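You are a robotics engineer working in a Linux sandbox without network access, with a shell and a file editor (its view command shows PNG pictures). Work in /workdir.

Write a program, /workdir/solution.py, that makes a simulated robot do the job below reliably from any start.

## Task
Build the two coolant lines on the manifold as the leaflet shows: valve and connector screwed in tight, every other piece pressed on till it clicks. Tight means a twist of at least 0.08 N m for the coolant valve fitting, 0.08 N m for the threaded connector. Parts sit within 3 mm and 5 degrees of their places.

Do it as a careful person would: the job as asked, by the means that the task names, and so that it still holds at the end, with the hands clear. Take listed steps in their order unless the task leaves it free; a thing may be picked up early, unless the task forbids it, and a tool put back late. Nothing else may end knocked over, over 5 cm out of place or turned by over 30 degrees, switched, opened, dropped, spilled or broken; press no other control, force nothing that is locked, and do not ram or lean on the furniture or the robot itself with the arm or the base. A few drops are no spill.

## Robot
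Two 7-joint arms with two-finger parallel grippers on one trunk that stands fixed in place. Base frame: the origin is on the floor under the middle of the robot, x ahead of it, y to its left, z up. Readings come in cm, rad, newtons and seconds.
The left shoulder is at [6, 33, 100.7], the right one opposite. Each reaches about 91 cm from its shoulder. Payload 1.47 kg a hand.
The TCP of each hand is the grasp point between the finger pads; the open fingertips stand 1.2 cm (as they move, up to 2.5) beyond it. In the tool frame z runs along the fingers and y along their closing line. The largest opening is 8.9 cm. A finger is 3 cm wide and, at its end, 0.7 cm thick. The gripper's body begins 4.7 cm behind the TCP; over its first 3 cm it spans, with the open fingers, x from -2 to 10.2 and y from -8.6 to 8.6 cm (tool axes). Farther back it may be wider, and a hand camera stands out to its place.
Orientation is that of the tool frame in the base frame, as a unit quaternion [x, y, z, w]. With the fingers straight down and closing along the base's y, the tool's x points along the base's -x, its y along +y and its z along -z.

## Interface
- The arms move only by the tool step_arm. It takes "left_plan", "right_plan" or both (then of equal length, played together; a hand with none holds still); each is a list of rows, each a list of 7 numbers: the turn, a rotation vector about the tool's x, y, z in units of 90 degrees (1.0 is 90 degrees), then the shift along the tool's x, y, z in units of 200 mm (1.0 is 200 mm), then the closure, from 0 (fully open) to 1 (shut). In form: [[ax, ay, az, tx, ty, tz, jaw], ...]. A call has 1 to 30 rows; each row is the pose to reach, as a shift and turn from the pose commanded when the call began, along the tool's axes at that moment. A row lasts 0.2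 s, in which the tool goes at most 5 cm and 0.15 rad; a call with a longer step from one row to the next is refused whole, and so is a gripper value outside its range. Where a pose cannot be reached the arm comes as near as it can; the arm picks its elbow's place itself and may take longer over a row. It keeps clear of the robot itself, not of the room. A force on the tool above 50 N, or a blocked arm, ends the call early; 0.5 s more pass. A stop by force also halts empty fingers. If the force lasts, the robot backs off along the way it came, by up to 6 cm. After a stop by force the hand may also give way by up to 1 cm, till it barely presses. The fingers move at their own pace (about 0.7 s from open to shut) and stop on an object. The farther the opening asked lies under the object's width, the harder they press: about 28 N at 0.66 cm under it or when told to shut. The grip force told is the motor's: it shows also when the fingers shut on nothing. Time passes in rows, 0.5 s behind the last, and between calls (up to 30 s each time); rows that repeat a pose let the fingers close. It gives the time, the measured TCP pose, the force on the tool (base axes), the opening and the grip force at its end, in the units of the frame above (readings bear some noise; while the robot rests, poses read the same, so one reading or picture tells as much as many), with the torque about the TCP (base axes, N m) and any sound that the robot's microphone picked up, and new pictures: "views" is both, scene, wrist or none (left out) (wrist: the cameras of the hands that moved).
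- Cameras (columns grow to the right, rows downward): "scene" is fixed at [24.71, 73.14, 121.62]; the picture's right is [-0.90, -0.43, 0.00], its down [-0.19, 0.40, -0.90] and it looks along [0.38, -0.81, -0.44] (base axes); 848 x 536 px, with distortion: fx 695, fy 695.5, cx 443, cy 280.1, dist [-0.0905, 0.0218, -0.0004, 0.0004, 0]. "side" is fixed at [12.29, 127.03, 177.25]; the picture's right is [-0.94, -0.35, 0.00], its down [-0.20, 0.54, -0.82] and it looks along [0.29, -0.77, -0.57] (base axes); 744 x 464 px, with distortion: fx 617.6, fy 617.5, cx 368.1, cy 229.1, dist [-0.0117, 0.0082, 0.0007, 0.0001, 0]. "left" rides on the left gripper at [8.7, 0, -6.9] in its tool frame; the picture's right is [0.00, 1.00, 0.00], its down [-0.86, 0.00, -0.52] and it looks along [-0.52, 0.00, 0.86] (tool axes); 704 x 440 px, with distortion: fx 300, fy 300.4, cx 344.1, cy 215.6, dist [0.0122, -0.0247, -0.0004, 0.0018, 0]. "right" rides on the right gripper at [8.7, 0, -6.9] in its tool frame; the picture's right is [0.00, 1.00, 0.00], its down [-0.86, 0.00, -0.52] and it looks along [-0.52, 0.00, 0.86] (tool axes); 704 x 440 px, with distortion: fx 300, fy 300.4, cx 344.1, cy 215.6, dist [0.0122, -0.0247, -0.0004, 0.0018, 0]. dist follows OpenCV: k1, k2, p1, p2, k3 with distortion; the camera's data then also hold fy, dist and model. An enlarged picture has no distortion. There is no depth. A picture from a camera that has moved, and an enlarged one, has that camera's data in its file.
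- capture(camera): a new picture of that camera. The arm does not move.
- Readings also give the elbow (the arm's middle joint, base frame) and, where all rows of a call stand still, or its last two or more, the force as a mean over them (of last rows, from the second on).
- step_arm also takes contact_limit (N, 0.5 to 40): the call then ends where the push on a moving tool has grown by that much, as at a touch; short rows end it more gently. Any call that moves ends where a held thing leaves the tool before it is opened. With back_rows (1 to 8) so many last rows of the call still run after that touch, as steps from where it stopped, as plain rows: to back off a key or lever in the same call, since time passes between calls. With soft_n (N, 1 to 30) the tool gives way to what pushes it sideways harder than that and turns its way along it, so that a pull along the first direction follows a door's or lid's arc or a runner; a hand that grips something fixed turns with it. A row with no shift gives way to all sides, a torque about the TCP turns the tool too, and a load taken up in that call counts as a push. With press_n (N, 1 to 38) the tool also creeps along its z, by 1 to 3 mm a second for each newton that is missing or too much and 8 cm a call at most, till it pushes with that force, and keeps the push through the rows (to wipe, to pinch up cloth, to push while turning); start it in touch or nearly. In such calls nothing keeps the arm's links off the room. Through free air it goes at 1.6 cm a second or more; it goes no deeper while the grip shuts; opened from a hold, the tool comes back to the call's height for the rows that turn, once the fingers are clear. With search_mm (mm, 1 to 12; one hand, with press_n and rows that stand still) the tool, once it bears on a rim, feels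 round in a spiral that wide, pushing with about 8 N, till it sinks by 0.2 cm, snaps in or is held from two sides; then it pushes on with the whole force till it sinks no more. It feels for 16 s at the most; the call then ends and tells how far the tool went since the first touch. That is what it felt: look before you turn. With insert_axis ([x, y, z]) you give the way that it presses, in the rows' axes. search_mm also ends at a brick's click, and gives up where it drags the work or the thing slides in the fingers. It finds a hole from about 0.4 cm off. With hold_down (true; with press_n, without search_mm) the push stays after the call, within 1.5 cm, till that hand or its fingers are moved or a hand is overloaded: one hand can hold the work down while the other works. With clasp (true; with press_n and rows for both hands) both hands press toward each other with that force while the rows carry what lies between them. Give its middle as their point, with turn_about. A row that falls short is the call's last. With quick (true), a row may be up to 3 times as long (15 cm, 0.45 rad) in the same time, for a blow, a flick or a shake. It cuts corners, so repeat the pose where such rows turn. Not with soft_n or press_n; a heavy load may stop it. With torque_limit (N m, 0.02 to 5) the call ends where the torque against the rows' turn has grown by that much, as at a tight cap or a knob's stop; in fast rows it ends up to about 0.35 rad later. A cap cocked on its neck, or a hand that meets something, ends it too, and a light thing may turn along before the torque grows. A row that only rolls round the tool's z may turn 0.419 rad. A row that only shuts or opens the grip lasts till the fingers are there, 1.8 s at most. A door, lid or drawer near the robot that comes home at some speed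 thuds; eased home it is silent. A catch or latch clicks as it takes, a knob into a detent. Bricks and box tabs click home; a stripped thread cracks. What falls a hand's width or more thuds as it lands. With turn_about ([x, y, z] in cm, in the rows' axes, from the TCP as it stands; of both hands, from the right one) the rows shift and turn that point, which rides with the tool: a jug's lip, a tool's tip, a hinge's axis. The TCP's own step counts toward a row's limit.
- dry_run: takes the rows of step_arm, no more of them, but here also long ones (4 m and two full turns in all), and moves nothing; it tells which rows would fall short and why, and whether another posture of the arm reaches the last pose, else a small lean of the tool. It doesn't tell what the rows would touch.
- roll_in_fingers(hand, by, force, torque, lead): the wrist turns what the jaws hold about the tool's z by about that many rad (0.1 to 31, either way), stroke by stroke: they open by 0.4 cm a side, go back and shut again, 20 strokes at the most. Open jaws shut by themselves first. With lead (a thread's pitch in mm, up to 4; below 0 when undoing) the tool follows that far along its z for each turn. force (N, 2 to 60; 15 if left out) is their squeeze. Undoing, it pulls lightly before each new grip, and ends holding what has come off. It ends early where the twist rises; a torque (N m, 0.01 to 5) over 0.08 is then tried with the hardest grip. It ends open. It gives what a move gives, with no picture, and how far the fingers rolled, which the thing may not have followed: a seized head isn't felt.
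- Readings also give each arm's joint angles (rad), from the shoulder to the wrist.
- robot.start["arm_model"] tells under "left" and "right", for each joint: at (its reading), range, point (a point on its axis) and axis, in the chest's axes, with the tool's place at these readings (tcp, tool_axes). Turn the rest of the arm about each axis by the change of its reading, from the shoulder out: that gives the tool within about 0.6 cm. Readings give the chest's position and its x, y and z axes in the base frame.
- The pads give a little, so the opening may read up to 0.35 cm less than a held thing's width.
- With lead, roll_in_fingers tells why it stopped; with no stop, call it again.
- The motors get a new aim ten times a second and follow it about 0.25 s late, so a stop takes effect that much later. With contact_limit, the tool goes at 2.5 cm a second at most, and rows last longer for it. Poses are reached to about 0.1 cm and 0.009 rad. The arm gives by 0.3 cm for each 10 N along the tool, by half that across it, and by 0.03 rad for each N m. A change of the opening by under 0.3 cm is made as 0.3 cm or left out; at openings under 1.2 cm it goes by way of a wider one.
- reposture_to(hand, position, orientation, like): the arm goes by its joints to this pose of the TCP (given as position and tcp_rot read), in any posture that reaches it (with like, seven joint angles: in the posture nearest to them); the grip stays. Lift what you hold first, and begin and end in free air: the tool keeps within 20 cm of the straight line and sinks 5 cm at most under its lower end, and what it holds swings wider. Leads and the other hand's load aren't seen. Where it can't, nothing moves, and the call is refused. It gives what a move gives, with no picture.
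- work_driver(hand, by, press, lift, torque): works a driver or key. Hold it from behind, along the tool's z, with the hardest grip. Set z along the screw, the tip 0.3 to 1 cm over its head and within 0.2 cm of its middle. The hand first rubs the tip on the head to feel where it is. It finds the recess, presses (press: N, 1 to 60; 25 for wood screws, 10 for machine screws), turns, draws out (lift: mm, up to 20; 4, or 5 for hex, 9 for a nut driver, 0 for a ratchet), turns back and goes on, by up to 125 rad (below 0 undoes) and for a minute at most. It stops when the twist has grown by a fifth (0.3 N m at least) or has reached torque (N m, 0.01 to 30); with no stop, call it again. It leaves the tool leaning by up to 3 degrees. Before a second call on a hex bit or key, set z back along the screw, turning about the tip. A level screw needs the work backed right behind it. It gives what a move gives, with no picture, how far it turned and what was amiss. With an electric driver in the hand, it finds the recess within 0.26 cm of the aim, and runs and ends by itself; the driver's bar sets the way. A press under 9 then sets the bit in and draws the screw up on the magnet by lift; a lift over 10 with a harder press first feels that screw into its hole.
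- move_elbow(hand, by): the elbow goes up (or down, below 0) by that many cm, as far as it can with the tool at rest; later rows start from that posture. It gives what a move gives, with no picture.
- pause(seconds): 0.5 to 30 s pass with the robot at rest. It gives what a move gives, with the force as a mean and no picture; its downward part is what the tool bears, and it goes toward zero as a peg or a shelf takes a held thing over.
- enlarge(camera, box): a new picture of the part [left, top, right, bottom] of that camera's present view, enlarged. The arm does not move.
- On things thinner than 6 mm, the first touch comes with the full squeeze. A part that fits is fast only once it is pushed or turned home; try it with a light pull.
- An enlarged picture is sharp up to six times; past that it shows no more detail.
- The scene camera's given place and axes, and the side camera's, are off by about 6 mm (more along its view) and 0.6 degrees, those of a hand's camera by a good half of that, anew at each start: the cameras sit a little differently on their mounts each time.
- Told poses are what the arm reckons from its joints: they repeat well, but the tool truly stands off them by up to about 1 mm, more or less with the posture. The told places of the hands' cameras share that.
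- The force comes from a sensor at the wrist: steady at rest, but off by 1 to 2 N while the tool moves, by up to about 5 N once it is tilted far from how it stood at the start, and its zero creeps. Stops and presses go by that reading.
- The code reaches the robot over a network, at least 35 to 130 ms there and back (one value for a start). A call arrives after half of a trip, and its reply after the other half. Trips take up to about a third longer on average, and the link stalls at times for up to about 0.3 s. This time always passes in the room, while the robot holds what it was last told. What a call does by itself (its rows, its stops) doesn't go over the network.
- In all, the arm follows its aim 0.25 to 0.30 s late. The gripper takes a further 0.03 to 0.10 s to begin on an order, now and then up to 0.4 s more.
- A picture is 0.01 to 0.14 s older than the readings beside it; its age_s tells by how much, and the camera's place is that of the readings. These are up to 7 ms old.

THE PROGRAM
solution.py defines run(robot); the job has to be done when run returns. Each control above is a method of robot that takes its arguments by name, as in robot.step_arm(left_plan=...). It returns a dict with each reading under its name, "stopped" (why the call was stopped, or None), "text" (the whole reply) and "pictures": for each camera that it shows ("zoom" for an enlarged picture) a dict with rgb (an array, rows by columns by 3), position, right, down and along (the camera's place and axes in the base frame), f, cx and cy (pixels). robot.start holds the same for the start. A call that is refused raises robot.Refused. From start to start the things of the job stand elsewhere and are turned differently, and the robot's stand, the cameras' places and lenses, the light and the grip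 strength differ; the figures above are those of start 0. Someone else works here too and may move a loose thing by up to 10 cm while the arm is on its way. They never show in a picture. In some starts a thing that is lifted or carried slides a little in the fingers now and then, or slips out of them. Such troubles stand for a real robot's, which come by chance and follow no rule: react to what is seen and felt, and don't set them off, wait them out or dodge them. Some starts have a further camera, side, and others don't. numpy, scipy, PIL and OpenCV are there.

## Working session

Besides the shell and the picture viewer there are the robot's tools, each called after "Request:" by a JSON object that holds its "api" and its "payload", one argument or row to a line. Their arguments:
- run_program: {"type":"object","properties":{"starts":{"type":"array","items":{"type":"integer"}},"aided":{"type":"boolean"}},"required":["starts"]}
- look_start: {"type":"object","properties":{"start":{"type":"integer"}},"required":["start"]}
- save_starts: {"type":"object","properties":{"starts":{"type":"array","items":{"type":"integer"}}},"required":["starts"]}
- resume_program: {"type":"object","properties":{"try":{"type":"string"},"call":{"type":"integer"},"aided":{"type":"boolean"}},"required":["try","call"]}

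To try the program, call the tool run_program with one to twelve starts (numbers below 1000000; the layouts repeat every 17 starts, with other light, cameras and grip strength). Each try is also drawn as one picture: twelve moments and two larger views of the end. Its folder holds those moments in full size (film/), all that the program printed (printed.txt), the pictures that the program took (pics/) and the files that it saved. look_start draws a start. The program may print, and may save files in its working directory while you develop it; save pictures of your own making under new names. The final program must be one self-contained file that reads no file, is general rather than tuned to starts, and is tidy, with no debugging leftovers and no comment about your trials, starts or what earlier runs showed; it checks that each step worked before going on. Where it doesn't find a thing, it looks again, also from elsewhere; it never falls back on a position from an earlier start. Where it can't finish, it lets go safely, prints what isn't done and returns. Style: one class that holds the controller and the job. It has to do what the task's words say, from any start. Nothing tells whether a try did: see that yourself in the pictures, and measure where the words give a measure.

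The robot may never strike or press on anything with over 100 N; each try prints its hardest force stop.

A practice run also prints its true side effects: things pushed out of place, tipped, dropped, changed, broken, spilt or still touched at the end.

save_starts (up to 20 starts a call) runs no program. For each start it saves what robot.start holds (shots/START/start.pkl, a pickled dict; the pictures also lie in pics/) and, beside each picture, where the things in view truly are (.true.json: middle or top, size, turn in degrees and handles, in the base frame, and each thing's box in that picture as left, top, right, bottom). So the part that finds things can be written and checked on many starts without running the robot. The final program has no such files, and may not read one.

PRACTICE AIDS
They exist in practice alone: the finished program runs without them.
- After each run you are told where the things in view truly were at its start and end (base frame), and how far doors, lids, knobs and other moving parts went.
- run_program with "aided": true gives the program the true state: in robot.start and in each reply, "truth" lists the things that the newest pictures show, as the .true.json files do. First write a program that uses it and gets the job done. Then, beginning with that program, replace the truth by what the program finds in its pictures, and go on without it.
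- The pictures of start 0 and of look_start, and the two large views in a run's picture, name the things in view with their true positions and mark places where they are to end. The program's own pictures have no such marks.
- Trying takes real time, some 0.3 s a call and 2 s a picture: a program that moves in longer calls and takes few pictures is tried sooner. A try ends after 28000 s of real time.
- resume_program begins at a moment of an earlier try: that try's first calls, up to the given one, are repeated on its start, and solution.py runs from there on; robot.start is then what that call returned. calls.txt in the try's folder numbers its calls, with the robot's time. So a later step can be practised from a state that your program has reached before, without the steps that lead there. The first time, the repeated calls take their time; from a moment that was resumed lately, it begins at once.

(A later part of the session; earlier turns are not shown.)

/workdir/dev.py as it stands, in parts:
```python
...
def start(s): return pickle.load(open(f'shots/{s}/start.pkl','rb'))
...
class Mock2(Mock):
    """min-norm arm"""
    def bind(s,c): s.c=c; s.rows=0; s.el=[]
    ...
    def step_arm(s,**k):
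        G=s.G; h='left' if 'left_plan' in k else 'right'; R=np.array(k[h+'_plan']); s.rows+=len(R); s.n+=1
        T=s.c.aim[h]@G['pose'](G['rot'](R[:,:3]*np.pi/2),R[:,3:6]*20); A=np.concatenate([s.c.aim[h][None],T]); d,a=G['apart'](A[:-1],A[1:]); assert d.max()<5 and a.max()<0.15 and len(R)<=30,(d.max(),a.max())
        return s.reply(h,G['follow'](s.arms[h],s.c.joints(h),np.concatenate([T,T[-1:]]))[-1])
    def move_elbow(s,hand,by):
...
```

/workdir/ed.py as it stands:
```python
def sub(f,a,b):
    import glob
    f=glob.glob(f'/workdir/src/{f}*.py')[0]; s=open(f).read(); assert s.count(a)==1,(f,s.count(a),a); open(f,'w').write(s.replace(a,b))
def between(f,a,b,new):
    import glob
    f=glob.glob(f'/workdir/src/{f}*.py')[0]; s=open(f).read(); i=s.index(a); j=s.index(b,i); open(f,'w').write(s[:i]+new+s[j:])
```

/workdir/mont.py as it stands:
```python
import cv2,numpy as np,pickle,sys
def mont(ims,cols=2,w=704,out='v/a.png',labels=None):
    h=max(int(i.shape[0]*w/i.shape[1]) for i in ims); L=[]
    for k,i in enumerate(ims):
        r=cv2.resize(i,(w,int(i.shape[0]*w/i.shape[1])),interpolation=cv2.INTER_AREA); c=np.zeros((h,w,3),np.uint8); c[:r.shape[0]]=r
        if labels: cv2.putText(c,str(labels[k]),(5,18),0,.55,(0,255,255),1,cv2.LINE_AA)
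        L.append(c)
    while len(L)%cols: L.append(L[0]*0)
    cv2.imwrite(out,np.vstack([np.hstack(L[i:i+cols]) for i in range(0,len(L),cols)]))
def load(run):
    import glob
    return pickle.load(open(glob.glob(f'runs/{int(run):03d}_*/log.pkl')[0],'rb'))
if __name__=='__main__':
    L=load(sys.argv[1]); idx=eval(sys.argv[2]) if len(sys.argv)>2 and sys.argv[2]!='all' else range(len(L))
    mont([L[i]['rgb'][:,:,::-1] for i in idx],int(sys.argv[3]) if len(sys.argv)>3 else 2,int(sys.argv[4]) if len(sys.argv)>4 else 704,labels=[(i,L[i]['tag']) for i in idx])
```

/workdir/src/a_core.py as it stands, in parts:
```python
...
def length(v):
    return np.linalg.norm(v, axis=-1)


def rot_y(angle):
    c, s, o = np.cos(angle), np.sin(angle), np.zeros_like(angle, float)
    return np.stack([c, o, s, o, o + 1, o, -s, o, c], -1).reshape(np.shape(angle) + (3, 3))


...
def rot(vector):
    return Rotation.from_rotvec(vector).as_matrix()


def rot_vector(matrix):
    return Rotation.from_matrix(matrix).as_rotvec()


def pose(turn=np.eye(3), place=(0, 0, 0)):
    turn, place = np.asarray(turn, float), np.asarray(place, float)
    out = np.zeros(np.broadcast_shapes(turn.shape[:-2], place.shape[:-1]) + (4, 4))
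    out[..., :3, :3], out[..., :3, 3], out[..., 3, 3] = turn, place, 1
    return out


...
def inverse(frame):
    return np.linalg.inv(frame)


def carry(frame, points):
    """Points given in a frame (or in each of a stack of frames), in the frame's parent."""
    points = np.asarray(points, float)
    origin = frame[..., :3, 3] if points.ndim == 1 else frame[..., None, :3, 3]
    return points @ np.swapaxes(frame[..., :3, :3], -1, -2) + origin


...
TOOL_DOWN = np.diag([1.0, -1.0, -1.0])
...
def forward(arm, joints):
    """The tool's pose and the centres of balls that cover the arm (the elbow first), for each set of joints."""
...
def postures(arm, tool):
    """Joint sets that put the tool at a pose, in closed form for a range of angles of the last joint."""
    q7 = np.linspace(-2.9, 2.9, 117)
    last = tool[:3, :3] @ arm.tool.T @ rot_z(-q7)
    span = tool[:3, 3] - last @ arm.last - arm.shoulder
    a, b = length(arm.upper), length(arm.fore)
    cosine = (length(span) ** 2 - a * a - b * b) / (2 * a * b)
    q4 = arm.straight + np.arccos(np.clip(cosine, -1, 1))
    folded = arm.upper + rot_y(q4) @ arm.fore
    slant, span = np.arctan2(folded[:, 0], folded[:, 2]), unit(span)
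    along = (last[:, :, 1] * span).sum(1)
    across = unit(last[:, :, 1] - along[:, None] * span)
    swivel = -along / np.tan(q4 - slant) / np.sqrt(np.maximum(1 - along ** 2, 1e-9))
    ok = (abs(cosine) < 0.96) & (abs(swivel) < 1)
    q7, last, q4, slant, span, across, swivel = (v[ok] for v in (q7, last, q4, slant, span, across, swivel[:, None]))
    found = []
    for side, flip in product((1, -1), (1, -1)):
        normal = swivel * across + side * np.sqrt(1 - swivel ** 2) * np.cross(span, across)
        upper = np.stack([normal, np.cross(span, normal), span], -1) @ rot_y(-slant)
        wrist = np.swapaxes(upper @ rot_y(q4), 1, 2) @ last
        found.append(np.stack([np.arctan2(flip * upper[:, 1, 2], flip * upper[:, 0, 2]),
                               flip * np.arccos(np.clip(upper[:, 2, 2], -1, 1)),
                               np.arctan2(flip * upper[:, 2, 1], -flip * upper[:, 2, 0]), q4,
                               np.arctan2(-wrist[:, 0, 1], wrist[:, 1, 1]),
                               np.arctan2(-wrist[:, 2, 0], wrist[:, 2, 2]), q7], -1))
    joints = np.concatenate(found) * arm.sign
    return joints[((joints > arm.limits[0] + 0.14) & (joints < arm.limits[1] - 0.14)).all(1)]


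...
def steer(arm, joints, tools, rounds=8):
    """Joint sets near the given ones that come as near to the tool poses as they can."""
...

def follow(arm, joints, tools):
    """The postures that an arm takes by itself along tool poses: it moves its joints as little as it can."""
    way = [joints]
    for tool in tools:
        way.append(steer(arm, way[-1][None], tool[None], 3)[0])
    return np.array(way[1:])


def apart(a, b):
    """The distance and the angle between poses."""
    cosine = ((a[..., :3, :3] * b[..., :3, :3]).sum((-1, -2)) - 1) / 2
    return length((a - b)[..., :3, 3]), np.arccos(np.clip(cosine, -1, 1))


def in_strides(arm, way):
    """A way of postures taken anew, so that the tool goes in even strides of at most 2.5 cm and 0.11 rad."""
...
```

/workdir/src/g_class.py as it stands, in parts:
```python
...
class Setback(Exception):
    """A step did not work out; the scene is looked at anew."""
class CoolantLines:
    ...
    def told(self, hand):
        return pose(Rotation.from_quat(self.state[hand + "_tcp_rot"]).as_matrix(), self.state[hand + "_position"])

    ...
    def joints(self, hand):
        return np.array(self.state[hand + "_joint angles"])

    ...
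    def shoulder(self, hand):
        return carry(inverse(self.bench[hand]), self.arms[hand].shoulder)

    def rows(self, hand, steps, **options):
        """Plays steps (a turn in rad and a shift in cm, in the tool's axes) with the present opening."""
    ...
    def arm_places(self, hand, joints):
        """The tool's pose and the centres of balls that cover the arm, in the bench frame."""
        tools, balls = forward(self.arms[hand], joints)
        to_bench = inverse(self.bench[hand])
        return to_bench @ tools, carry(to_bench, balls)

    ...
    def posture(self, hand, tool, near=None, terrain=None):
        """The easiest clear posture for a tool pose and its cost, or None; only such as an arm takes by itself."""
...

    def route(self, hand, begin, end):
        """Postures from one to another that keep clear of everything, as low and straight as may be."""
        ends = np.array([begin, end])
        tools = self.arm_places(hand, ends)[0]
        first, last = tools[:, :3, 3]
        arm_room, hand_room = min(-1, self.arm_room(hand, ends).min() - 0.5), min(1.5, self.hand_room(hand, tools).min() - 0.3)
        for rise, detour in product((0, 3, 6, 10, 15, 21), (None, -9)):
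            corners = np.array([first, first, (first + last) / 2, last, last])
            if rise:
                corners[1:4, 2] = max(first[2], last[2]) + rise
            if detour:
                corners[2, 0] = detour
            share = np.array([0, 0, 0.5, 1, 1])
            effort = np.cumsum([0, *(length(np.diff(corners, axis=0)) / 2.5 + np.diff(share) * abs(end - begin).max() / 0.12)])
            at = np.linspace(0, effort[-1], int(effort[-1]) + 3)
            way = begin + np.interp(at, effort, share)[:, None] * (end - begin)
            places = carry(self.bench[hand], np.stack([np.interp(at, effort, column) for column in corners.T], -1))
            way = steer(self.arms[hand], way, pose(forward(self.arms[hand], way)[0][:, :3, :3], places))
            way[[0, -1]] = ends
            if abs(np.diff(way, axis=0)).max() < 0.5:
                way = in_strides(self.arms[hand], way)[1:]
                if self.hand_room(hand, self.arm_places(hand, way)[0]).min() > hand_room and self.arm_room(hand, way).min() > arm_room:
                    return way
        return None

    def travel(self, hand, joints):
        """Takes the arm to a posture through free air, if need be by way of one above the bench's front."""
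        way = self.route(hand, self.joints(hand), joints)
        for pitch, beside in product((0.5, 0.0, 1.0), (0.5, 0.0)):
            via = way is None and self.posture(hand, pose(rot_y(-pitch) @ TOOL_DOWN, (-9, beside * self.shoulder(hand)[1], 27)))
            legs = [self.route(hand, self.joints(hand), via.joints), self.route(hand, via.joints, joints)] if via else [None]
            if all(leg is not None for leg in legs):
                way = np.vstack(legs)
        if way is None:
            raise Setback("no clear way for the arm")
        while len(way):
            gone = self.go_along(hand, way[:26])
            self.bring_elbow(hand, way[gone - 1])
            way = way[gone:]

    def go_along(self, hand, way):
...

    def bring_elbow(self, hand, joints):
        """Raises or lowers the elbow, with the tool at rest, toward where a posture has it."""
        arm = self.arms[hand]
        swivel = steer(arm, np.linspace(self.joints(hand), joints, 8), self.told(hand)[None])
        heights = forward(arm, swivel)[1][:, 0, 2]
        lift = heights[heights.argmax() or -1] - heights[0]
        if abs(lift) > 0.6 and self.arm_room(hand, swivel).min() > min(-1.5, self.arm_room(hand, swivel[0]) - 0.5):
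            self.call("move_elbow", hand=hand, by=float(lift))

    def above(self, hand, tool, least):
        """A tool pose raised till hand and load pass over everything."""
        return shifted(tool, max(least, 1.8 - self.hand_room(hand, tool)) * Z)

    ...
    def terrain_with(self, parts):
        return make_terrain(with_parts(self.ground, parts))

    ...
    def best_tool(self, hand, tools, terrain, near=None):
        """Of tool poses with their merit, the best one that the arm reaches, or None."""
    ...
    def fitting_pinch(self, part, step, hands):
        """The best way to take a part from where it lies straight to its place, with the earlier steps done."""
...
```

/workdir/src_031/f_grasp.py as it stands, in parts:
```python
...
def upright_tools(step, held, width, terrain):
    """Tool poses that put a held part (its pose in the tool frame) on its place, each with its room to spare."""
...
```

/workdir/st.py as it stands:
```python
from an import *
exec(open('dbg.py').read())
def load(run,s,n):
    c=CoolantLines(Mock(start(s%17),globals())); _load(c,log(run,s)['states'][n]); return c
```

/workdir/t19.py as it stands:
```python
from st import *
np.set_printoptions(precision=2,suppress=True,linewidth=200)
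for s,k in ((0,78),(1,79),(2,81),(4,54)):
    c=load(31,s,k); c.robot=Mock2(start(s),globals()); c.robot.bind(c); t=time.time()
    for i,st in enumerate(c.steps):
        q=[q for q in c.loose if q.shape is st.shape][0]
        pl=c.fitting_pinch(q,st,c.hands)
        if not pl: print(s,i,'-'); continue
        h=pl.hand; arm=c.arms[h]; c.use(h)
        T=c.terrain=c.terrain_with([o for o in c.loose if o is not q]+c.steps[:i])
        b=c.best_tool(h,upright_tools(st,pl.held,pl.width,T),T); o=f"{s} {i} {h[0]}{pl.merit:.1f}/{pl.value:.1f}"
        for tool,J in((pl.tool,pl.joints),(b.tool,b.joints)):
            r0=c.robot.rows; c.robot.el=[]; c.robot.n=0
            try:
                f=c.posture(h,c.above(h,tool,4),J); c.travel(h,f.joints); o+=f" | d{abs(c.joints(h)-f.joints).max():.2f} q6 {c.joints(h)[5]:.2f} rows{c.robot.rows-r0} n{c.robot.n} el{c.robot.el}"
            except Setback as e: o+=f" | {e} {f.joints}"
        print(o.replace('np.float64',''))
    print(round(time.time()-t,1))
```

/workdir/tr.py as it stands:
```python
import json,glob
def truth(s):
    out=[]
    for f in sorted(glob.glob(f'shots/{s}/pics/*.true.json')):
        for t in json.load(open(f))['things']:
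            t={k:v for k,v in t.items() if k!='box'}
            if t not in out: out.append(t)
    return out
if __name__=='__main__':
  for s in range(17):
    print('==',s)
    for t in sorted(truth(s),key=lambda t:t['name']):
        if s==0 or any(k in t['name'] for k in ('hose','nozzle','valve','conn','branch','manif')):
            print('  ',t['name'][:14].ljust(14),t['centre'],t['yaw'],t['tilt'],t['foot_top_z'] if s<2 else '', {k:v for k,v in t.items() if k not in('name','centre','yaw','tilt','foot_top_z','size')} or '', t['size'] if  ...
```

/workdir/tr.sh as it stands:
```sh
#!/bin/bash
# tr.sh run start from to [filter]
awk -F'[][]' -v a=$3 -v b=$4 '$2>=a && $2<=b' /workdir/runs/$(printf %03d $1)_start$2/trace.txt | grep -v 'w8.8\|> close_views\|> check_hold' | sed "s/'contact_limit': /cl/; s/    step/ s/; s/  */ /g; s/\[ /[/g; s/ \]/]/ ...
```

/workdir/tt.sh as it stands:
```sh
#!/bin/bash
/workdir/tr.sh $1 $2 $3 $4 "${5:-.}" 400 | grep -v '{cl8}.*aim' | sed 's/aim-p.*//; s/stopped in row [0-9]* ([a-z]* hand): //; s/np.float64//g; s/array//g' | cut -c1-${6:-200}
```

```bash
cd /workdir && cat > /tmp/p4.py <<'E'
import sys; sys.path.insert(0,'/workdir')
from ed import *
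between('a','def follow(arm, joints, tools):','def apart(a, b):','''def homing(arm, joints, goal, places, shares):
    """The postures on a way toward a goal posture, with the TCP at these places as these shares of it are done.

    An arm that is led by its tool moves its joints as little as it can, so it ends with its elbow elsewhere. Each
    turn of the tool is chosen from the posture that the arm then has, so that the wrist bends the goal's way.
    """
    way = [joints]
    for place, before, share in zip(places[1:], shares, shares[1:]):
        wish = way[-1] + (goal - way[-1]) * (share - before) / max(1 - before, 1e-6)
        wish[:4] = steer(arm, wish[None], pose(forward(arm, wish)[0][:3, :3], place)[None], 2)[0, :4]
        turn = rot_vector(forward(arm, goal)[0][:3, :3] @ forward(arm, wish)[0][:3, :3].T)
        tool = pose(rot(turn * np.clip(3 * share - 2, 0, 1) ** 2) @ forward(arm, wish)[0][:3, :3], place)
        way.append(steer(arm, way[-1][None], tool[None], 3)[0])
    way.append(steer(arm, way[-1][None], forward(arm, goal)[0][None])[0])
    return np.array(way)


''')
sub('a',"return joints[((joints > arm.limits[0] + 0.14) & (joints < arm.limits[1] - 0.14)).all(1)]","return joints[((joints > arm.limits[0] + 0.14) & (joints < arm.limits[1] - 0.14)).all(1) & (abs(joints[:, 2]) < 0.7)]")
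between('g','    def route(self','    def bring_elbow(self','''    def route(self, hand, begin, end):
        """Postures from one toward another that keep clear of everything, as low and straight as may be."""
        arm, ends = self.arms[hand], np.array([begin, end])
        tools = self.arm_places(hand, ends)[0]
        first, last = tools[:, :3, 3]
        arm_room, hand_room = min(-1, self.arm_room(hand, ends).min() - 0.5), min(1.5, self.hand_room(hand, tools).min() - 0.3)
        for rise, detour in product((0, 3, 6, 10, 15, 21), (None, -9)):
            corners = np.array([first, first, (first + last) / 2, last, last])
            if rise:
                corners[1:4, 2] = max(first[2], last[2]) + rise
            if detour:
                corners[2, 0] = detour
            shares = np.array([0, 0, 0.5, 1, 1])
            effort = np.cumsum([0, *(length(np.diff(corners, axis=0)) / 3 + np.diff(shares) * abs(end - begin).max() / 0.12)])
            at = np.linspace(0, effort[-1], int(effort[-1]) + 3)
            places, shares = np.stack([np.interp(at, effort, column) for column in corners.T], -1), np.interp(at, effort, shares)
            turns = self.arm_places(hand, begin + shares[:, None] * (end - begin))[0][:, :3, :3]
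            if self.hand_room(hand, pose(turns, places)).min() > hand_room - 1:
                way = in_strides(arm, homing(arm, begin, end, carry(self.bench[hand], places), shares))[1:]
                taken = self.arm_places(hand, way)[0]
                if (max(apart(taken[-1], tools[1])) < 0.03 and self.hand_room(hand, taken).min() > hand_room
                        and self.arm_room(hand, way).min() > arm_room):
                    return way
        return None

    def way_to(self, hand, joints):
        """A route to a posture, or else to one above the bench's front from which there is one; with its goal."""
        way = self.route(hand, self.joints(hand), joints)
        if way is not None:
            return way, joints
        for pitch, beside in product((0.5, 0.0, 1.0), (0.5, 0.0)):
            via = self.posture(hand, pose(rot_y(-pitch) @ TOOL_DOWN, (-9, beside * self.shoulder(hand)[1], 27)))
            way = self.route(hand, self.joints(hand), via.joints) if via else None
            if way is not None and self.route(hand, via.joints, joints) is not None:
                return way, via.joints
        raise Setback("no clear way for the arm")

    def travel(self, hand, joints):
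        """Takes the arm to a posture through free air."""
        for _ in range(6):
            way, goal = self.way_to(hand, joints)
            if self.go_along(hand, way):
                self.bring_elbow(hand, goal)
                if goal is joints and (abs(self.joints(hand) - joints)[4:].max() < 1.5):
                    return
        raise Setback("the arm does not take the posture")

    def go_along(self, hand, way):
        """Leads the tool as these postures would, and tells whether the arm has kept to them to the end."""
        for piece in np.array_split(way, len(way) // 16 + 1):
            tools = forward(self.arms[hand], piece)[0]
            steps = inverse(self.aim[hand]) @ tools
            reply = self.rows(hand, np.hstack([rot_vector(steps[:, :3, :3]), steps[:, :3, 3]]))
            distance, angle = apart(self.told(hand), tools[-1])
            if reply["stopped"] or distance > 1 or angle > 0.1:
                self.aim[hand] = self.told(hand)
                raise Setback(f"the arm did not get through: {reply['stopped'] or 'it fell short'}")
            if abs(self.joints(hand) - piece[-1]).max() > 0.25:
                return False
        return True

''')
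E
python /tmp/p4.py; cat >> dev.py <<'E'
def _follow(G,arm,q,T):
    for t in T: q=G['steer'](arm,q[None],t[None],4)[0]
    return [q]
E
sed -i "s/G\['follow'\](/_follow(G,/g" dev.py; python t19.py
```

```text
0 0 r2.3/3.0 | d0.01 q6 1.06 rows21 n2 el[] | d0.01 q6 -1.21 rows21 n2 el[-1.2]
0 1 -
0 2 r2.7/3.6 | d0.29 q6 1.14 rows18 n2 el[] | d0.00 q6 -1.13 rows17 n2 el[1.5]
0 3 -
0 4 l2.2/2.9 | d0.37 q6 1.27 rows25 n2 el[] | d0.63 q6 -1.52 rows27 n2 el[]
0 5 l2.2/3.1 | d0.07 q6 1.24 rows29 n2 el[] | d0.00 q6 -1.19 rows26 n2 el[-3.1]
0 6 l3.1/3.7 | d0.00 q6 0.84 rows26 n2 el[1.4] | d0.00 q6 -1.24 rows24 n2 el[-0.8]
0 7 l1.2/2.2 | d0.00 q6 1.17 rows34 n3 el[2.2] | d0.03 q6 -1.02 rows23 n2 el[]
7.0
1 0 l2.2/2.9 | d0.17 q6 0.64 rows36 n3 el[] | d0.01 q6 -1.17 rows21 n2 el[3.9]
1 1 l2.1/2.8 | d0.19 q6 1.27 rows22 n2 el[] | d0.09 q6 -1.08 rows18 n2 el[]
1 2 l1.7/2.5 | d0.02 q6 0.45 rows19 n2 el[4.3] | d0.02 q6 -0.38 rows35 n3 el[3.5]
1 3 -
1 4 -
1 5 -
1 6 l3.2/3.8 | d0.50 q6 1.32 rows26 n2 el[] | d0.01 q6 -1.20 rows27 n2 el[-2.4]
1 7 -
5.1
2 0 l2.9/3.7 | d0.15 q6 1.03 rows22 n2 el[] | d0.07 q6 -1.17 rows23 n2 el[]
2 1 l1.0/1.9 | d0.29 q6 0.65 rows29 n2 el[] | d0.01 q6 -1.11 rows29 n2 el[7.1]
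2 2 r3.2/3.7 | d0.20 q6 0.79 rows37 n3 el[] | d0.06 q6 -1.13 rows30 n2 el[]
2 3 -
2 4 r2.2/3.1 | d0.18 q6 1.05 rows16 n2 el[] | d0.00 q6 -1.17 rows30 n2 el[-3.2]
2 5 r2.2/3.1 | d0.07 q6 1.04 rows20 n2 el[1.7] | d0.01 q6 -1.19 rows20 n2 el[-1.4]
2 6 r3.0/3.9 | d0.01 q6 0.76 rows24 n2 el[1.0] | d0.00 q6 1.36 rows32 n3 el[-1.1]
2 7 r1.5/1.9 | d0.01 q6 1.22 rows42 n3 el[0.7] | d0.00 q6 -1.15 rows27 n2 el[3.1]
7.8
4 0 -
4 1 -
4 2 r3.2/3.8 | d0.28 q6 0.71 rows30 n2 el[] | d0.00 q6 -1.11 rows31 n2 el[-1.1]
4 3 -
4 4 -
4 5 -
4 6 r3.2/3.9 | no clear way for the arm [-0.61 -0.04  0.06  2.65 -0.31  0.58 -1.15] | d0.01 q6 1.47 rows36 n3 el[-1.1]
4 7 r1.8/2.3 | no clear way for the arm [-0.45  0.2   0.06  2.38 -0.04  0.56 -2.45] | d0.01 q6 1.72 rows9 n1 el[1.7]
17.5
```

```bash
cd /workdir && cat > t20.py <<'E'
from st import *
np.set_printoptions(precision=2,suppress=True,linewidth=200)
s,k=4,54
c=load(31,s,k); c.robot=Mock2(start(s),globals()); c.robot.bind(c); print(c.lane,c.shoulder('right'))
for i in (2,6):
    st=c.steps[i]; q=[q for q in c.loose if q.shape is st.shape][0]
    pl=c.fitting_pinch(q,st,c.hands); h=pl.hand; arm=c.arms[h]; c.use(h)
    T=c.terrain=c.terrain_with([o for o in c.loose if o is not q]+c.steps[:i])
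    b=c.best_tool(h,upright_tools(st,pl.held,pl.width,T),T)
    for tool,J in((pl.tool,pl.joints),(b.tool,b.joints)):
        f=c.posture(h,c.above(h,tool,4),J)
        if i==6:
            print(c.joints(h),f.joints,c.tool(h)[:3,3],c.arm_places(h,f.joints)[0][:3,3],c.arm_room(h,f.joints))
            H=homing
            def homing(*a):
                w=H(*a); t=c.arm_places(h,w)[0]; r=c.arm_room(h,w); print(len(w),w[-1],np.array(apart(t[-1],c.arm_places(h,a[2])[0])),c.hand_room(h,t).min().round(1),r.min().round(1),w[r.argmin()]); return w
            c.route(h,c.joints(h),f.joints); break
        c.travel(h,f.joints)
E
python t20.py
```

```text
(np.float64(-33.5), np.float64(65.5)) [-34.41 -29.32  28.71]
[ 0.93  0.95 -0.34  2.27  1.74 -1.11 -0.  ] [-0.61 -0.04  0.06  2.65 -0.31  0.58 -1.15] [-1.67 -3.19 11.5 ] [ -0.02 -23.21   7.82] 5.2307053074839445
```

```bash
cd /workdir && cat > /tmp/x.py <<'E'
s=open('t20.py').read().replace("            c.route(","""            hr=c.hand_room
            def h2(h,t): r=hr(h,t); print(np.round(r,1)[::2] if len(r)>2 else r); return r
            c.hand_room=h2
            c.route(""")
exec(s)
E
python -c "exec(open('/tmp/x.py').read())" | head -20
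```

```text
(np.float64(-33.5), np.float64(65.5)) [-34.41 -29.32  28.71]
[ 0.93  0.95 -0.34  2.27  1.74 -1.11 -0.  ] [-0.61 -0.04  0.06  2.65 -0.31  0.58 -1.15] [-1.67 -3.19 11.5 ] [ -0.02 -23.21   7.82] 5.2307053074839445
[-4.72  5.38]
[-4.7 -6.5 -7.  -7.  -7.4 -7.4 -5.4  3.8  3.   1.8  2.6  5.9  5.8]
[-4.7 -6.4 -5.9  5.8  6.7  7.8  7.7  7.5  7.3  7.1  5.6  5.3  4.9  4.7]
[-4.7 -2.9 -3.3 -3.5 -3.5 -3.2 -2.8  8.2  9.3  8.2  7.6 11.5 12.1 12.2  8.2]
[-2.  -2.8 -3.  -2.9 -2.2 -1.4 10.3 10.6 10.4 10.8 12.  12.  12.2 10.4  5.4]
[-4.7 -2.9 -2.7 -1.3 10.1 12.  12.3 12.4 12.5 12.6 11.3 11.3 11.2 10.9 11.2  5.4]
[-4.7  0.9 -0.1 -0.4 -0.1 -0.2 -0.2  1.2 12.  12.1 10.8 11.  14.7 15.4 13.8  8.2]
[-2.1  0.6  0.5  0.4  1.   1.2  1.8 13.2 13.4 13.1 13.7 15.  15.1 15.2 14.7 10.3  5.4]
[-4.7  1.1 -0.1  0.7 12.7 13.8 15.2 15.3 15.5 15.5 14.7 14.3 14.3 14.1 14.5 11.2  5.4]
[-2.   1.3  0.9  2.2 13.3 14.  11.1 11.7 13.6 18.5 23.6 21.9 19.6 12.6  8.5  4.2  1.   0.4  1.1  2.8  7.4  6.5  8.9 12.5 13.9 14.1 18.3 17.9 17.4 15.9 15.6 14.8 14.2 10.4  5.4]
[-4.7  1.   4.2  3.7  3.5  3.8  3.8  4.2 15.2 16.3 15.1 15.  18.5 19.1 19.1 14.   8.3]
[-2.1  2.7  5.2  5.   5.   5.6  5.5  7.2 17.2 16.9 16.8 16.8 17.1 17.8 18.8 19.3 18.9 15.2 10.3  5.4]
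[-4.7  1.   4.2  3.8  5.5 17.  18.3 19.2 19.4 19.5 19.6 18.6 18.3 18.2 18.  19.1 14.   8.3]
[-4.7  1.   6.6  9.1  8.7  8.5  8.8  8.8  9.2 20.2 21.3 20.2 20.4 23.5 24.1 24.2 19.6 13.9  8.2]
[-2.   2.8  6.7 10.2 10.8 10.7 11.1 11.1 24.  25.5 21.  18.7 18.7 21.3 23.7 24.6 23.4 22.6 22.7 23.7 24.3 22.9 17.9 12.9  7.9]
[-4.7  1.1  6.9  9.1  9.4 10.7 22.1 24.  24.3 24.4 24.5 24.6 23.3 23.3 23.2 22.9 22.9 17.  11.2  5.4]
[-4.7  1.   6.7 12.4 15.1 14.7 14.5 14.8 14.8 15.2 26.2 27.3 26.2 26.  29.5 30.1 30.2 25.4 19.7 13.9  8.2]
[-2.   2.7  6.6 10.2 13.5 16.6 17.6 17.9 17.3 21.4 29.8 27.3 26.4 25.2 27.7 29.2 30.3 29.7 29.  28.8 29.5 29.8 30.3 27.6 22.6 17.7 12.8  7.8]
```

```bash
cd /workdir && sed -i 's/            c.route(h,c.joints(h),f.joints); break/            import an; an.homing=homing; c.route(h,c.joints(h),f.joints); break/' t20.py && python t20.py
```

```text
(np.float64(-33.5), np.float64(65.5)) [-34.41 -29.32  28.71]
[ 0.93  0.95 -0.34  2.27  1.74 -1.11 -0.  ] [-0.61 -0.04  0.06  2.65 -0.31  0.58 -1.15] [-1.67 -3.19 11.5 ] [ -0.02 -23.21   7.82] 5.2307053074839445
31 [-0.79 -0.04  0.24  2.65 -0.3   0.58 -1.16] [0. 0.] -4.7 -3.8 [ 0.32 -0.41 -0.53  2.95  1.05 -0.15 -1.13]
32 [ 1.61 -1.38 -1.58  2.26  1.69 -1.56 -2.95] [1.36 0.34] -4.7 -24.7 [ 0.71 -1.4  -1.27  2.74  1.91 -0.7  -2.14]
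33 [-1.01 -0.04  0.47  2.65 -0.28  0.58 -1.17] [0. 0.] -4.7 -7.6 [ 0.42 -0.55 -0.57  2.96  1.18 -0.26 -1.2 ]
34 [-0.49 -0.04 -0.05  2.65 -0.32  0.59 -1.14] [0. 0.] -4.7 -25.5 [ 0.62 -1.56 -1.17  3.06  0.76 -1.05 -0.33]
35 [-1.32 -0.06  0.79  2.65 -0.24  0.57 -1.2 ] [0. 0.] -4.7 -12.6 [ 0.46 -0.75 -0.58  2.99  1.24 -0.35 -1.34]
37 [ 1.61 -1.38 -1.58  2.26  1.69 -1.56 -2.95] [1.36 0.34] -4.7 -24.1 [ 0.9  -1.5  -0.9   2.85  1.68 -1.1  -2.04]
39 [-0.73 -0.04  0.19  2.65 -0.3   0.58 -1.16] [0. 0.] -4.7 -23.6 [ 0.39 -1.39 -1.    3.06  0.83 -0.38 -1.42]
40 [ 1.61 -1.38 -1.59  2.26  1.69 -1.56 -2.95] [1.36 0.34] -4.7 -25.0 [ 0.81 -1.56 -0.7   2.97  1.59 -1.04 -1.73]
43 [-0.68 -0.04  0.13  2.65 -0.31  0.58 -1.15] [0. 0.] -4.7 -24.9 [ 0.51 -1.52 -0.83  3.06  0.9  -0.62 -1.19]
44 [ 1.61 -1.38 -1.59  2.26  1.69 -1.56 -2.95] [1.36 0.34] -4.7 -25.5 [ 0.77 -1.67 -0.55  2.94  1.65 -0.96 -1.84]
```

```bash
cd /workdir && python - <<'E'
from ed import *
sub('g','''        for rise, detour in product((0, 3, 6, 10, 15, 21), (None, -9)):
            corners = np.array([first, first, (first + last) / 2, last, last])
            if rise:
                corners[1:4, 2] = max(first[2], last[2]) + rise
            if detour:
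                corners[2, 0] = detour
''','''        straight, swung = (first + last) / 2, self.arm_places(hand, (begin + end) / 2)[0][:3, 3]
        for rise, middle in product((0, 3, 6, 10, 15, 21), (straight, swung, (-9, *straight[1:]))):
            corners = np.array([first, first, middle, last, last])
            corners[1:4, 2] = np.maximum(corners[1:4, 2], max(first[2], last[2]) + rise if rise else 0)
''')
E
python t19.py | grep -v ' -$'
```

```text
0 0 r2.3/3.0 | d0.01 q6 1.06 rows21 n2 el[] | d0.01 q6 -1.21 rows21 n2 el[-1.2]
0 2 r2.7/3.6 | d0.29 q6 1.14 rows18 n2 el[] | d0.00 q6 -1.13 rows17 n2 el[1.5]
0 4 l2.2/2.9 | d0.37 q6 1.27 rows25 n2 el[] | d0.63 q6 -1.52 rows27 n2 el[]
0 5 l2.2/3.1 | d0.07 q6 1.24 rows29 n2 el[] | d0.00 q6 -1.19 rows26 n2 el[-3.1]
0 6 l3.1/3.7 | d0.00 q6 0.84 rows26 n2 el[1.4] | d0.00 q6 -1.24 rows24 n2 el[-0.8]
0 7 l1.2/2.2 | d0.00 q6 1.17 rows34 n3 el[2.2] | d0.03 q6 -1.02 rows23 n2 el[]
4.2
1 0 l2.2/2.9 | d0.17 q6 0.64 rows36 n3 el[] | d0.01 q6 -1.17 rows21 n2 el[3.9]
1 1 l2.1/2.8 | d0.19 q6 1.27 rows22 n2 el[] | d0.09 q6 -1.08 rows18 n2 el[]
1 2 l1.7/2.5 | d0.02 q6 0.45 rows19 n2 el[4.3] | d0.02 q6 -0.38 rows35 n3 el[3.5]
1 6 l3.2/3.8 | d0.50 q6 1.32 rows26 n2 el[] | d0.01 q6 -1.20 rows27 n2 el[-2.4]
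3.2
2 0 l2.9/3.7 | d0.15 q6 1.03 rows22 n2 el[] | d0.07 q6 -1.17 rows23 n2 el[]
2 1 l1.0/1.9 | d0.29 q6 0.65 rows29 n2 el[] | d0.01 q6 -1.11 rows29 n2 el[7.1]
2 2 r3.2/3.7 | d0.21 q6 0.79 rows37 n3 el[] | d0.06 q6 -1.13 rows30 n2 el[]
2 4 r2.2/3.1 | d0.18 q6 1.05 rows16 n2 el[] | d0.01 q6 -1.16 rows25 n2 el[-3.2]
2 5 r2.2/3.1 | d0.07 q6 1.04 rows20 n2 el[1.7] | d0.00 q6 -1.19 rows20 n2 el[-1.4]
2 6 r3.0/3.9 | d0.00 q6 0.76 rows24 n2 el[1.0] | d0.01 q6 1.35 rows32 n3 el[-1.1]
2 7 r1.5/1.9 | d0.02 q6 1.22 rows42 n3 el[0.7] | d0.00 q6 -1.15 rows27 n2 el[2.9]
5.8
4 2 r3.2/3.8 | d0.28 q6 0.71 rows30 n2 el[] | d0.00 q6 -1.11 rows31 n2 el[-1.1]
4 6 r3.2/3.9 | no clear way for the arm [-0.61 -0.04  0.06  2.65 -0.31  0.58 -1.15] | d0.01 q6 1.47 rows36 n3 el[-1.1]
4 7 r1.8/2.3 | no clear way for the arm [-0.45  0.2   0.06  2.38 -0.04  0.56 -2.45] | d0.01 q6 1.72 rows9 n1 el[1.7]
21.3
```

```bash
cd /workdir && ./tt.sh 31 1 0 420 '>|<|!!|roll|torque_limit' 230 | grep -v close_views | head -90
```

```text
[0] > calibrate_hand right
[18] < calibrate_hand right [('right', ([67.07, 5.18, 72.]))] cpu2.4
[18] > calibrate_hand left
[41] < calibrate_hand left [('right', ([67.07, 5.18, 72.])), ('left', ([67.1 , 5.13, 71.92]))] cpu2.3
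[41] > survey 
[79] < survey [('bra', 0.88), ('fla', 0.92), ('val', 0.83), ('rou', 0.94), ('rou', 0.91), ('con', 0.84), ('lon', 0.87), ('sho', 0.84)] cpu15.6
[79] > carry_out valve
[79] > take valve
[94] < check_hold axis[1. 0. 0.02] x[0.01 -0.4 -0.92] foot[-3.75 0.5 1.32] cpu0.0
[94] > set_on valve
[99] < check_hold axis[1. -0. -0.01] x[-0.01 -0.4 -0.92] foot[-3.67 0.64 1.54] cpu0.0
[105] > examine valve
[112] < examine valve {'score': 0.629, 'aside': 0.067, 'high': 0.518, 'tilt': 0.006, 'twist': -2.49} cpu0.4
[112] > turn_in_port valve
[124] > examine valve
[131] < examine valve {'score': 0.557, 'aside': 0.033, 'high': 0.486, 'tilt': 0.006, 'twist': -0.394} cpu0.4
[131] > turn_in_port valve
[144] > examine valve
[152] < examine valve {'score': 0.546, 'aside': 0.108, 'high': 0.52, 'tilt': 0.006, 'twist': 0.053} cpu0.4
[152] > turn_in_port valve
[163] > examine valve
[169] < examine valve {'score': 0.472, 'aside': 0.029, 'high': 0.522, 'tilt': 0.004, 'twist': -0.019} cpu0.4
[169] > screw_in valve
[178] roll l p[-0.05 3.7 9.51] F[0.4 -0.2 0.1] Tz-0.01 w2.24 g0.1 fingers rolled: 17.157 strokes: 7 
[181] > tighten valve
[189] s l {'torque_limit': 0.1} p[-0.07 3.55 9.31] F[-2.7 0.4 1.5] Tz0.07 w1.48 g28.0 
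[190] s l {'torque_limit': 0.1} p[-0.11 3.54 9.31] F[0. 0.2 0.5] Tz-0.06 w1.48 g28.1 the torque grew by the amount asked 
[195] > examine valve
[201] < examine valve {'score': 0.464, 'aside': 0.084, 'high': 0.108, 'tilt': 0.004, 'twist': -0.144} cpu0.4
[201] > carry_out connector
[201] > take connector
[217] < check_hold axis[0.98 0. -0.19] x[-0.01 -1. -0.03] foot[-2.47 -0. 2.33] cpu0.0
[217] > set_on connector
[224] < check_hold axis[0.98 0. -0.19] x[-0.01 -1. -0.03] foot[-2.47 -0. 2.33] cpu0.0
[229] > examine connector
[236] < examine connector {'score': 0.638, 'aside': 0.091, 'high': 0.514, 'tilt': 0.01, 'twist': 2.838} cpu0.3
[236] > screw_in connector
[246] roll l p[-0.11 -3.55 7.72] F[0.5 -0.1 0.1] Tz0.0 w2.24 g0.0 fingers rolled: 17.157 strokes: 7 
[249] > tighten connector
[255] s l {'torque_limit': 0.1} p[-0.14 -3.66 7.49] F[-0.1 -0.9 0.2] Tz-0.06 w1.48 g28.0 the torque grew by the amount asked 
[260] > tighten connector
[266] s l {'torque_limit': 0.1} p[-0.05 -3.64 7.52] F[-0.8 -0.1 0.7] Tz-0.08 w1.45 g27.3 the torque grew by the amount asked 
[271] > tighten connector
[277] s l {'torque_limit': 0.1} p[0.02 -3.61 7.5] F[0.6 0.3 0.4] Tz-0.13 w1.48 g27.8 the torque grew by the amount asked 
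[282] > examine connector
[288] < examine connector {'score': 0.664, 'aside': 0.075, 'high': 0.046, 'tilt': 0.013, 'twist': 2.843} cpu0.3
[288] > carry_out short hose
[288] > take short hose
[306] < check_hold axis[-0.76 -0. -0.65] x[0.02 1. -0.02] foot[0.84 -0. 3.36] cpu0.0
[306] > set_on short hose
[312] < check_hold axis[-0.76 -0. -0.65] x[0.02 1. -0.02] foot[0.84 -0. 3.36] cpu0.0
[325] > examine short hose
[330] < examine short hose {'score': 0.715, 'aside': 0.059, 'high': 0.078, 'tilt': 0.006, 'twist': -2.564} cpu0.3
[330] > carry_out branch
[330] > take branch
[330] > relocate branch
[330] > handy_places branch
[330] < handy_places branch [(([-0.6, 21.8, 1.]), (0.0)), (([-0.6, 21.8, 1.]), (0.8)), (([-0.6, 21.8, 1.]), (3.9)), (([1.4, -23.6, 1.]), (0.8))] cpu4.6
[330] > take branch
[345] < check_hold axis[0.69 0. 0.72] x[0. -1. -0.] foot[-3.75 -2. -0.96] cpu0.0
[345] > lay_down 
[352] > take branch
[367] < check_hold axis[1. 0. 0.09] x[0. -1. -0.] foot[-3.56 -0. 1.22] cpu0.0
[367] > set_on branch
[373] < check_hold axis[1. 0. 0.09] x[0. -1. -0.] foot[-3.56 -0. 1.22] cpu0.0
[382] !! Setback: the hand was held up on its way.
[382] > carry_out round nozzle
[382] > take round nozzle
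[382] > take round nozzle
[382] > relocate round nozzle
[382] > handy_places round nozzle
[382] < handy_places round nozzle [(([9. , -13.4, 0.]), (3.1)), (([9. , -13.4, 0.]), (3.9)), (([-0.6, 21.8, 1.]), (0.0)), (([-0.6, 21.8, 1.]), (3.1))] cpu2.1
[382] > take round nozzle
[390] !! Setback: the round nozzle is not where it was.
[392] !! Not done: round nozzle, round nozzle, long hose, flat nozzle
```

```bash
cd /workdir && python t20.py | head -14; ./tt.sh 31 1 169 195 . 130; ./tt.sh 31 1 249 282 . 130 | grep -v '>' | cut -c1-110;  ./tt.sh 31 1 373 392 . 170
```

```text
(np.float64(-33.5), np.float64(65.5)) [-34.41 -29.32  28.71]
[ 0.93  0.95 -0.34  2.27  1.74 -1.11 -0.  ] [-0.61 -0.04  0.06  2.65 -0.31  0.58 -1.15] [-1.67 -3.19 11.5 ] [ -0.02 -23.21   7.82] 5.2307053074839445
31 [-0.79 -0.04  0.24  2.65 -0.3   0.58 -1.16] [0. 0.] -4.7 -3.8 [ 0.32 -0.41 -0.53  2.95  1.05 -0.15 -1.13]
34 [ 0.36 -0.06 -0.91  2.64 -0.4   0.6  -1.09] [0. 0.] -4.7 -2.2 [ 0.3  -0.3  -0.8   2.57 -0.51  0.88 -0.99]
32 [ 1.61 -1.38 -1.58  2.26  1.69 -1.56 -2.95] [1.36 0.34] -4.7 -24.7 [ 0.71 -1.4  -1.27  2.74  1.91 -0.7  -2.14]
33 [-1.01 -0.04  0.47  2.65 -0.28  0.58 -1.17] [0. 0.] -4.7 -7.6 [ 0.42 -0.55 -0.57  2.96  1.18 -0.26 -1.2 ]
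36 [ 0.9  -0.27 -1.48  2.61 -0.72  0.72 -0.85] [0. 0.] -4.7 -11.0 [ 0.52 -0.62 -0.98  2.7  -0.99  0.66 -0.5 ]
34 [-0.49 -0.04 -0.05  2.65 -0.32  0.59 -1.14] [0. 0.] -4.7 -25.5 [ 0.62 -1.56 -1.17  3.06  0.76 -1.05 -0.33]
35 [-1.32 -0.06  0.79  2.65 -0.24  0.57 -1.2 ] [0. 0.] -4.7 -12.6 [ 0.46 -0.75 -0.58  2.99  1.24 -0.35 -1.34]
39 [-0.45 -0.04 -0.09  2.65 -0.32  0.59 -1.14] [0. 0.] -4.7 -2.5 [ 0.23 -0.36 -0.57  2.91  0.04 -0.29 -0.73]
37 [ 1.61 -1.38 -1.58  2.26  1.69 -1.56 -2.95] [1.36 0.34] -4.7 -24.1 [ 0.9  -1.5  -0.9   2.85  1.68 -1.1  -2.04]
39 [-0.73 -0.04  0.19  2.65 -0.3   0.58 -1.16] [0. 0.] -4.7 -23.6 [ 0.39 -1.39 -1.    3.06  0.83 -0.38 -1.42]
42 [-1.09 -0.05  0.55  2.65 -0.27  0.58 -1.18] [0. 0.] -4.7 -6.9 [ 0.34 -0.54 -0.5   2.92  0.61 -0.36 -1.18]
40 [ 1.61 -1.38 -1.59  2.26  1.69 -1.56 -2.95] [1.36 0.34] -4.7 -25.0 [ 0.81 -1.56 -0.7   2.97  1.59 -1.04 -1.73]
[169] < examine valve {'score': 0.472, 'aside': 0.029, 'high': 0.522, 'tilt': 0.004, 'twist': -0.019} cpu0.4
[169] > screw_in valve
[171] s l p[-0.03 3.6 12.82] F[0.4 -0.2 0.1] Tz0.0 w2.75 g0.1 
[174] s l p[-0.04 3.59 9.81] F[0.6 -0.1 0.4] Tz0.0 w1.48 g28.1 
[175] s l p[-0.03 3.58 9.81] F[-1.9 0.9 5.] Tz0.0 w1.48 g27.6 
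[176] s l p[-0.14 3.6 9.79] F[-5. 1.7 6.4] Tz0.02 w1.48 g28.3 
[177] s l p[-0.14 3.6 9.79] F[-0.1 -0.1 0.5] Tz0.0 w1.48 g28.1 
[178] roll l p[-0.05 3.7 9.51] F[0.4 -0.2 0.1] Tz-0.01 w2.24 g0.1 fingers rolled: 17.157 strokes: 7 
[179] s l p[-0.05 3.7 9.51] F[0.4 0.1 0.1] Tz-0.02 w1.48 g28.1 
[180] s l p[-0.05 3.7 9.51] F[0.3 -0.2 -0.1] Tz0.0 w2.84 g0.1 
[181] > tighten valve
[185] s l p[-0.04 3.53 12.91] F[0.6 -0.3 0.] Tz-0.01 w2.84 g0.1 
[188] s l p[-0.01 3.61 9.33] F[0.6 -0.6 0.8] Tz-0.02 w1.48 g27.8 
[189] s l {'torque_limit': 0.1} p[-0.07 3.55 9.31] F[-2.7 0.4 1.5] Tz0.07 w1.48 g28.0 
[190] s l {'torque_limit': 0.1} p[-0.11 3.54 9.31] F[0. 0.2 0.5] Tz-0.06 w1.48 g28.1 the torque grew by the amount asked 
[191] s l p[-0.12 3.55 9.32] F[0.3 -0.7 0.2] Tz0.19 w1.48 g28.3 
[192] s l p[-0.12 3.55 9.32] F[0.3 -0.5 0.3] Tz0.16 w1.48 g27.9 
[193] s l p[-0.12 3.55 9.32] F[0.4 -0.3 0.3] Tz0.02 w1.48 g27.5 
[194] s l p[-0.12 3.55 9.32] F[0.5 -0.2 0.3] Tz-0.01 w2.84 g0.2 
[195] > examine valve
[251] s l p[0.01 -3.64 11.07] F[0.2 -0. -0.1] Tz0.0 w2.84 g0.1 
[254] s l p[-0.06 -3.66 7.48] F[-1.5 -0.7 0.5] Tz0.0 w1.48 g27.8 
[255] s l {'torque_limit': 0.1} p[-0.14 -3.66 7.49] F[-0.1 -0.9 0.2] Tz-0.06 w1.48 g28.0 the torque grew by th
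[256] s l p[-0.15 -3.66 7.49] F[0.5 -0.9 0.1] Tz0.08 w1.48 g28.6 
[257] s l p[-0.15 -3.66 7.49] F[0.5 -0.6 0.] Tz0.06 w1.48 g27.6 
[258] s l p[-0.15 -3.66 7.49] F[0.4 -0.3 0.] Tz0.06 w1.48 g27.9 
[259] s l p[-0.15 -3.66 7.48] F[0.4 -0.1 0.1] Tz0.0 w2.84 g0.2 
[262] s l p[0.01 -3.59 11.05] F[0.7 -0.3 0.] Tz0.0 w2.84 g0.0 
[265] s l p[-0.05 -3.62 7.51] F[-1.7 -0.7 0.3] Tz0.03 w1.48 g28.3 
[266] s l {'torque_limit': 0.1} p[-0.05 -3.64 7.52] F[-0.8 -0.1 0.7] Tz-0.08 w1.45 g27.3 the torque grew by th
[267] s l p[-0.06 -3.65 7.51] F[0.2 0.1 0.1] Tz0.13 w1.45 g27.6 
[268] s l p[-0.06 -3.65 7.51] F[0.3 0.2 0.2] Tz0.12 w1.45 g27.8 
[269] s l p[-0.06 -3.65 7.51] F[0.5 0.4 0.4] Tz0.02 w1.45 g27.5 
[270] s l p[-0.06 -3.65 7.51] F[0.7 0.4 0.2] Tz0.0 w2.84 g0.0 
[273] s l p[0.01 -3.59 11.06] F[0.3 -0.1 0.] Tz-0.01 w2.84 g0.0 
[276] s l p[0.02 -3.61 7.5] F[0.8 0.7 0.3] Tz0.0 w1.48 g28.0 
[277] s l {'torque_limit': 0.1} p[0.02 -3.61 7.5] F[0.6 0.3 0.4] Tz-0.13 w1.48 g27.8 the torque grew by the am
[278] s l p[0.02 -3.62 7.5] F[0.2 -0.5 0.2] Tz0.18 w1.48 g27.7 
[279] s l p[0.02 -3.62 7.5] F[0.4 -0.5 0.] Tz0.15 w1.48 g27.8 
[280] s l p[0.02 -3.62 7.5] F[0.5 -0.2 0.1] Tz0.02 w1.48 g28.4 
[281] s l p[0.02 -3.62 7.5] F[0.4 0.2 0.] Tz0.0 w2.84 g0.0 
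[373] < check_hold axis[1. 0. 0.09] x[0. -1. -0.] foot[-3.56 -0. 1.22] cpu0.0
[376] s l {cl4} p[-1.57 -3.61 12.69] F[1.3 0.1 0.6] Tz-0.02 w5.47 g27.6 TOUCH 
[377] s l {'press_n': 8, 'search_mm': 4} p[-1.35 -3.64 12.5] F[0.81 7.4 7.8] Tz0.05 w5.47 g27.7 the left tool went since the first touch: [0.2, -0.05, -0.15] 
[378] s l p[-1.37 -3.64 12.49] F[-0.89 7.2 14.1] Tz0.06 w5.47 g27.9 
[379] s l p[-1.33 -3.73 12.32] F[-0.9 6.5 16.3] Tz0.03 w5.47 g27.5 heard: snap heard: snap 
[380] s l p[-1.37 -3.74 12.32] F[-0.99 8.4 8.2] Tz0.02 w5.47 g27.6 
[381] s l p[-1.44 -3.66 12.31] F[0.8 0.1 -0.7] Tz-0.03 w6.32 g0.0 
[382] !! Setback: the hand was held up on its way.
[382] > carry_out round nozzle
[382] > take round nozzle
[382] fitting_pinch None
[382] > take round nozzle
[382] fitting_pinch None
[382] > relocate round nozzle
[382] > handy_places round nozzle
[382] < handy_places round nozzle [(([9. , -13.4, 0.]), (3.1)), (([9. , -13.4, 0.]), (3.9)), (([-0.6, 21.8, 1.]), (0.0)), (([-0.6, 21.8, 1.]), (3.1))] cpu2.1
[382] > take round nozzle
[382] moving_pinch left merit2.64 val2.35 w1.99 d0.72 z[0.5 0.07 -0.87] axis[0.69 0. 0.72] foot[-0.98 -0. 1.45]
[390] !! Setback: the round nozzle is not where it was.
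[392] !! Not done: round nozzle, round nozzle, long hose, flat nozzle
```

```bash
cd /workdir && ./tr.sh 31 1 381 383 . 250; python - <<'E'
from st import *
for s,k in ((0,78),(1,79),(2,81),(4,54)):
    c=load(31,s,k); print(s,c.ends,c.lane,c.shoulder('right'),np.degrees(np.arctan2(c.bench['right'][1,0],c.bench['right'][0,0])))
import cv2
ims=[start(4)['pictures'][k]['rgb'][:,:,::-1] for k in start(4)['pictures']]
mont(ims,2,600)
E
```

```text
[381] s l p[-1.44 -3.66 12.31] F[0.8 0.1 -0.7] Tz-0.03 w6.32 g0.0 aim-p[0.11 -0.07 0.01]
[382] s l {cl8} p[-1.65 -4.18 16.3] F[1.5 0.4 -0.4] Tz-0.07 w6.32 g0.0 aim-p[0.21 0.52 0.41]
[382] !! Setback: the hand was held up on its way.
[382] > carry_out round nozzle
[382] > take round nozzle
[382] fitting_pinch None
[382] > take round nozzle
[382] fitting_pinch None
[382] > relocate round nozzle
[382] > handy_places round nozzle
[382] < handy_places round nozzle [(array([9. , -13.4, 0.]), np.float64(3.1)), (array([9. , -13.4, 0.]), np.float64(3.9)), (array([-0.6, 21.8, 1.]), np.float64(0.0)), (array([-0.6, 21.8, 1.]), np.float64(3.1))] cpu2.1
[382] > take round nozzle
[382] moving_pinch left merit2.64 val2.35 w1.99 d0.72 z[0.5 0.07 -0.87] axis[0.69 0. 0.72] foot[-0.98 -0. 1.45]
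0 [-52.  76.] (np.float64(-42.5), np.float64(66.5)) [-55.937 -38.25   28.758] -0.10594617488197769
1 [-54.  75.] (np.float64(-44.5), np.float64(65.5)) [-61.025 -38.23   28.692] -0.04856891509098065
2 [-38.  73.] (np.float64(-34.61885687446296), np.float64(63.5)) [-56.135 -33.065  28.7  ] 0.17645192304269378
4 [-43.  75.] (np.float64(-33.5), np.float64(65.5)) [-34.414 -29.319  28.712] -44.997955505493586
```

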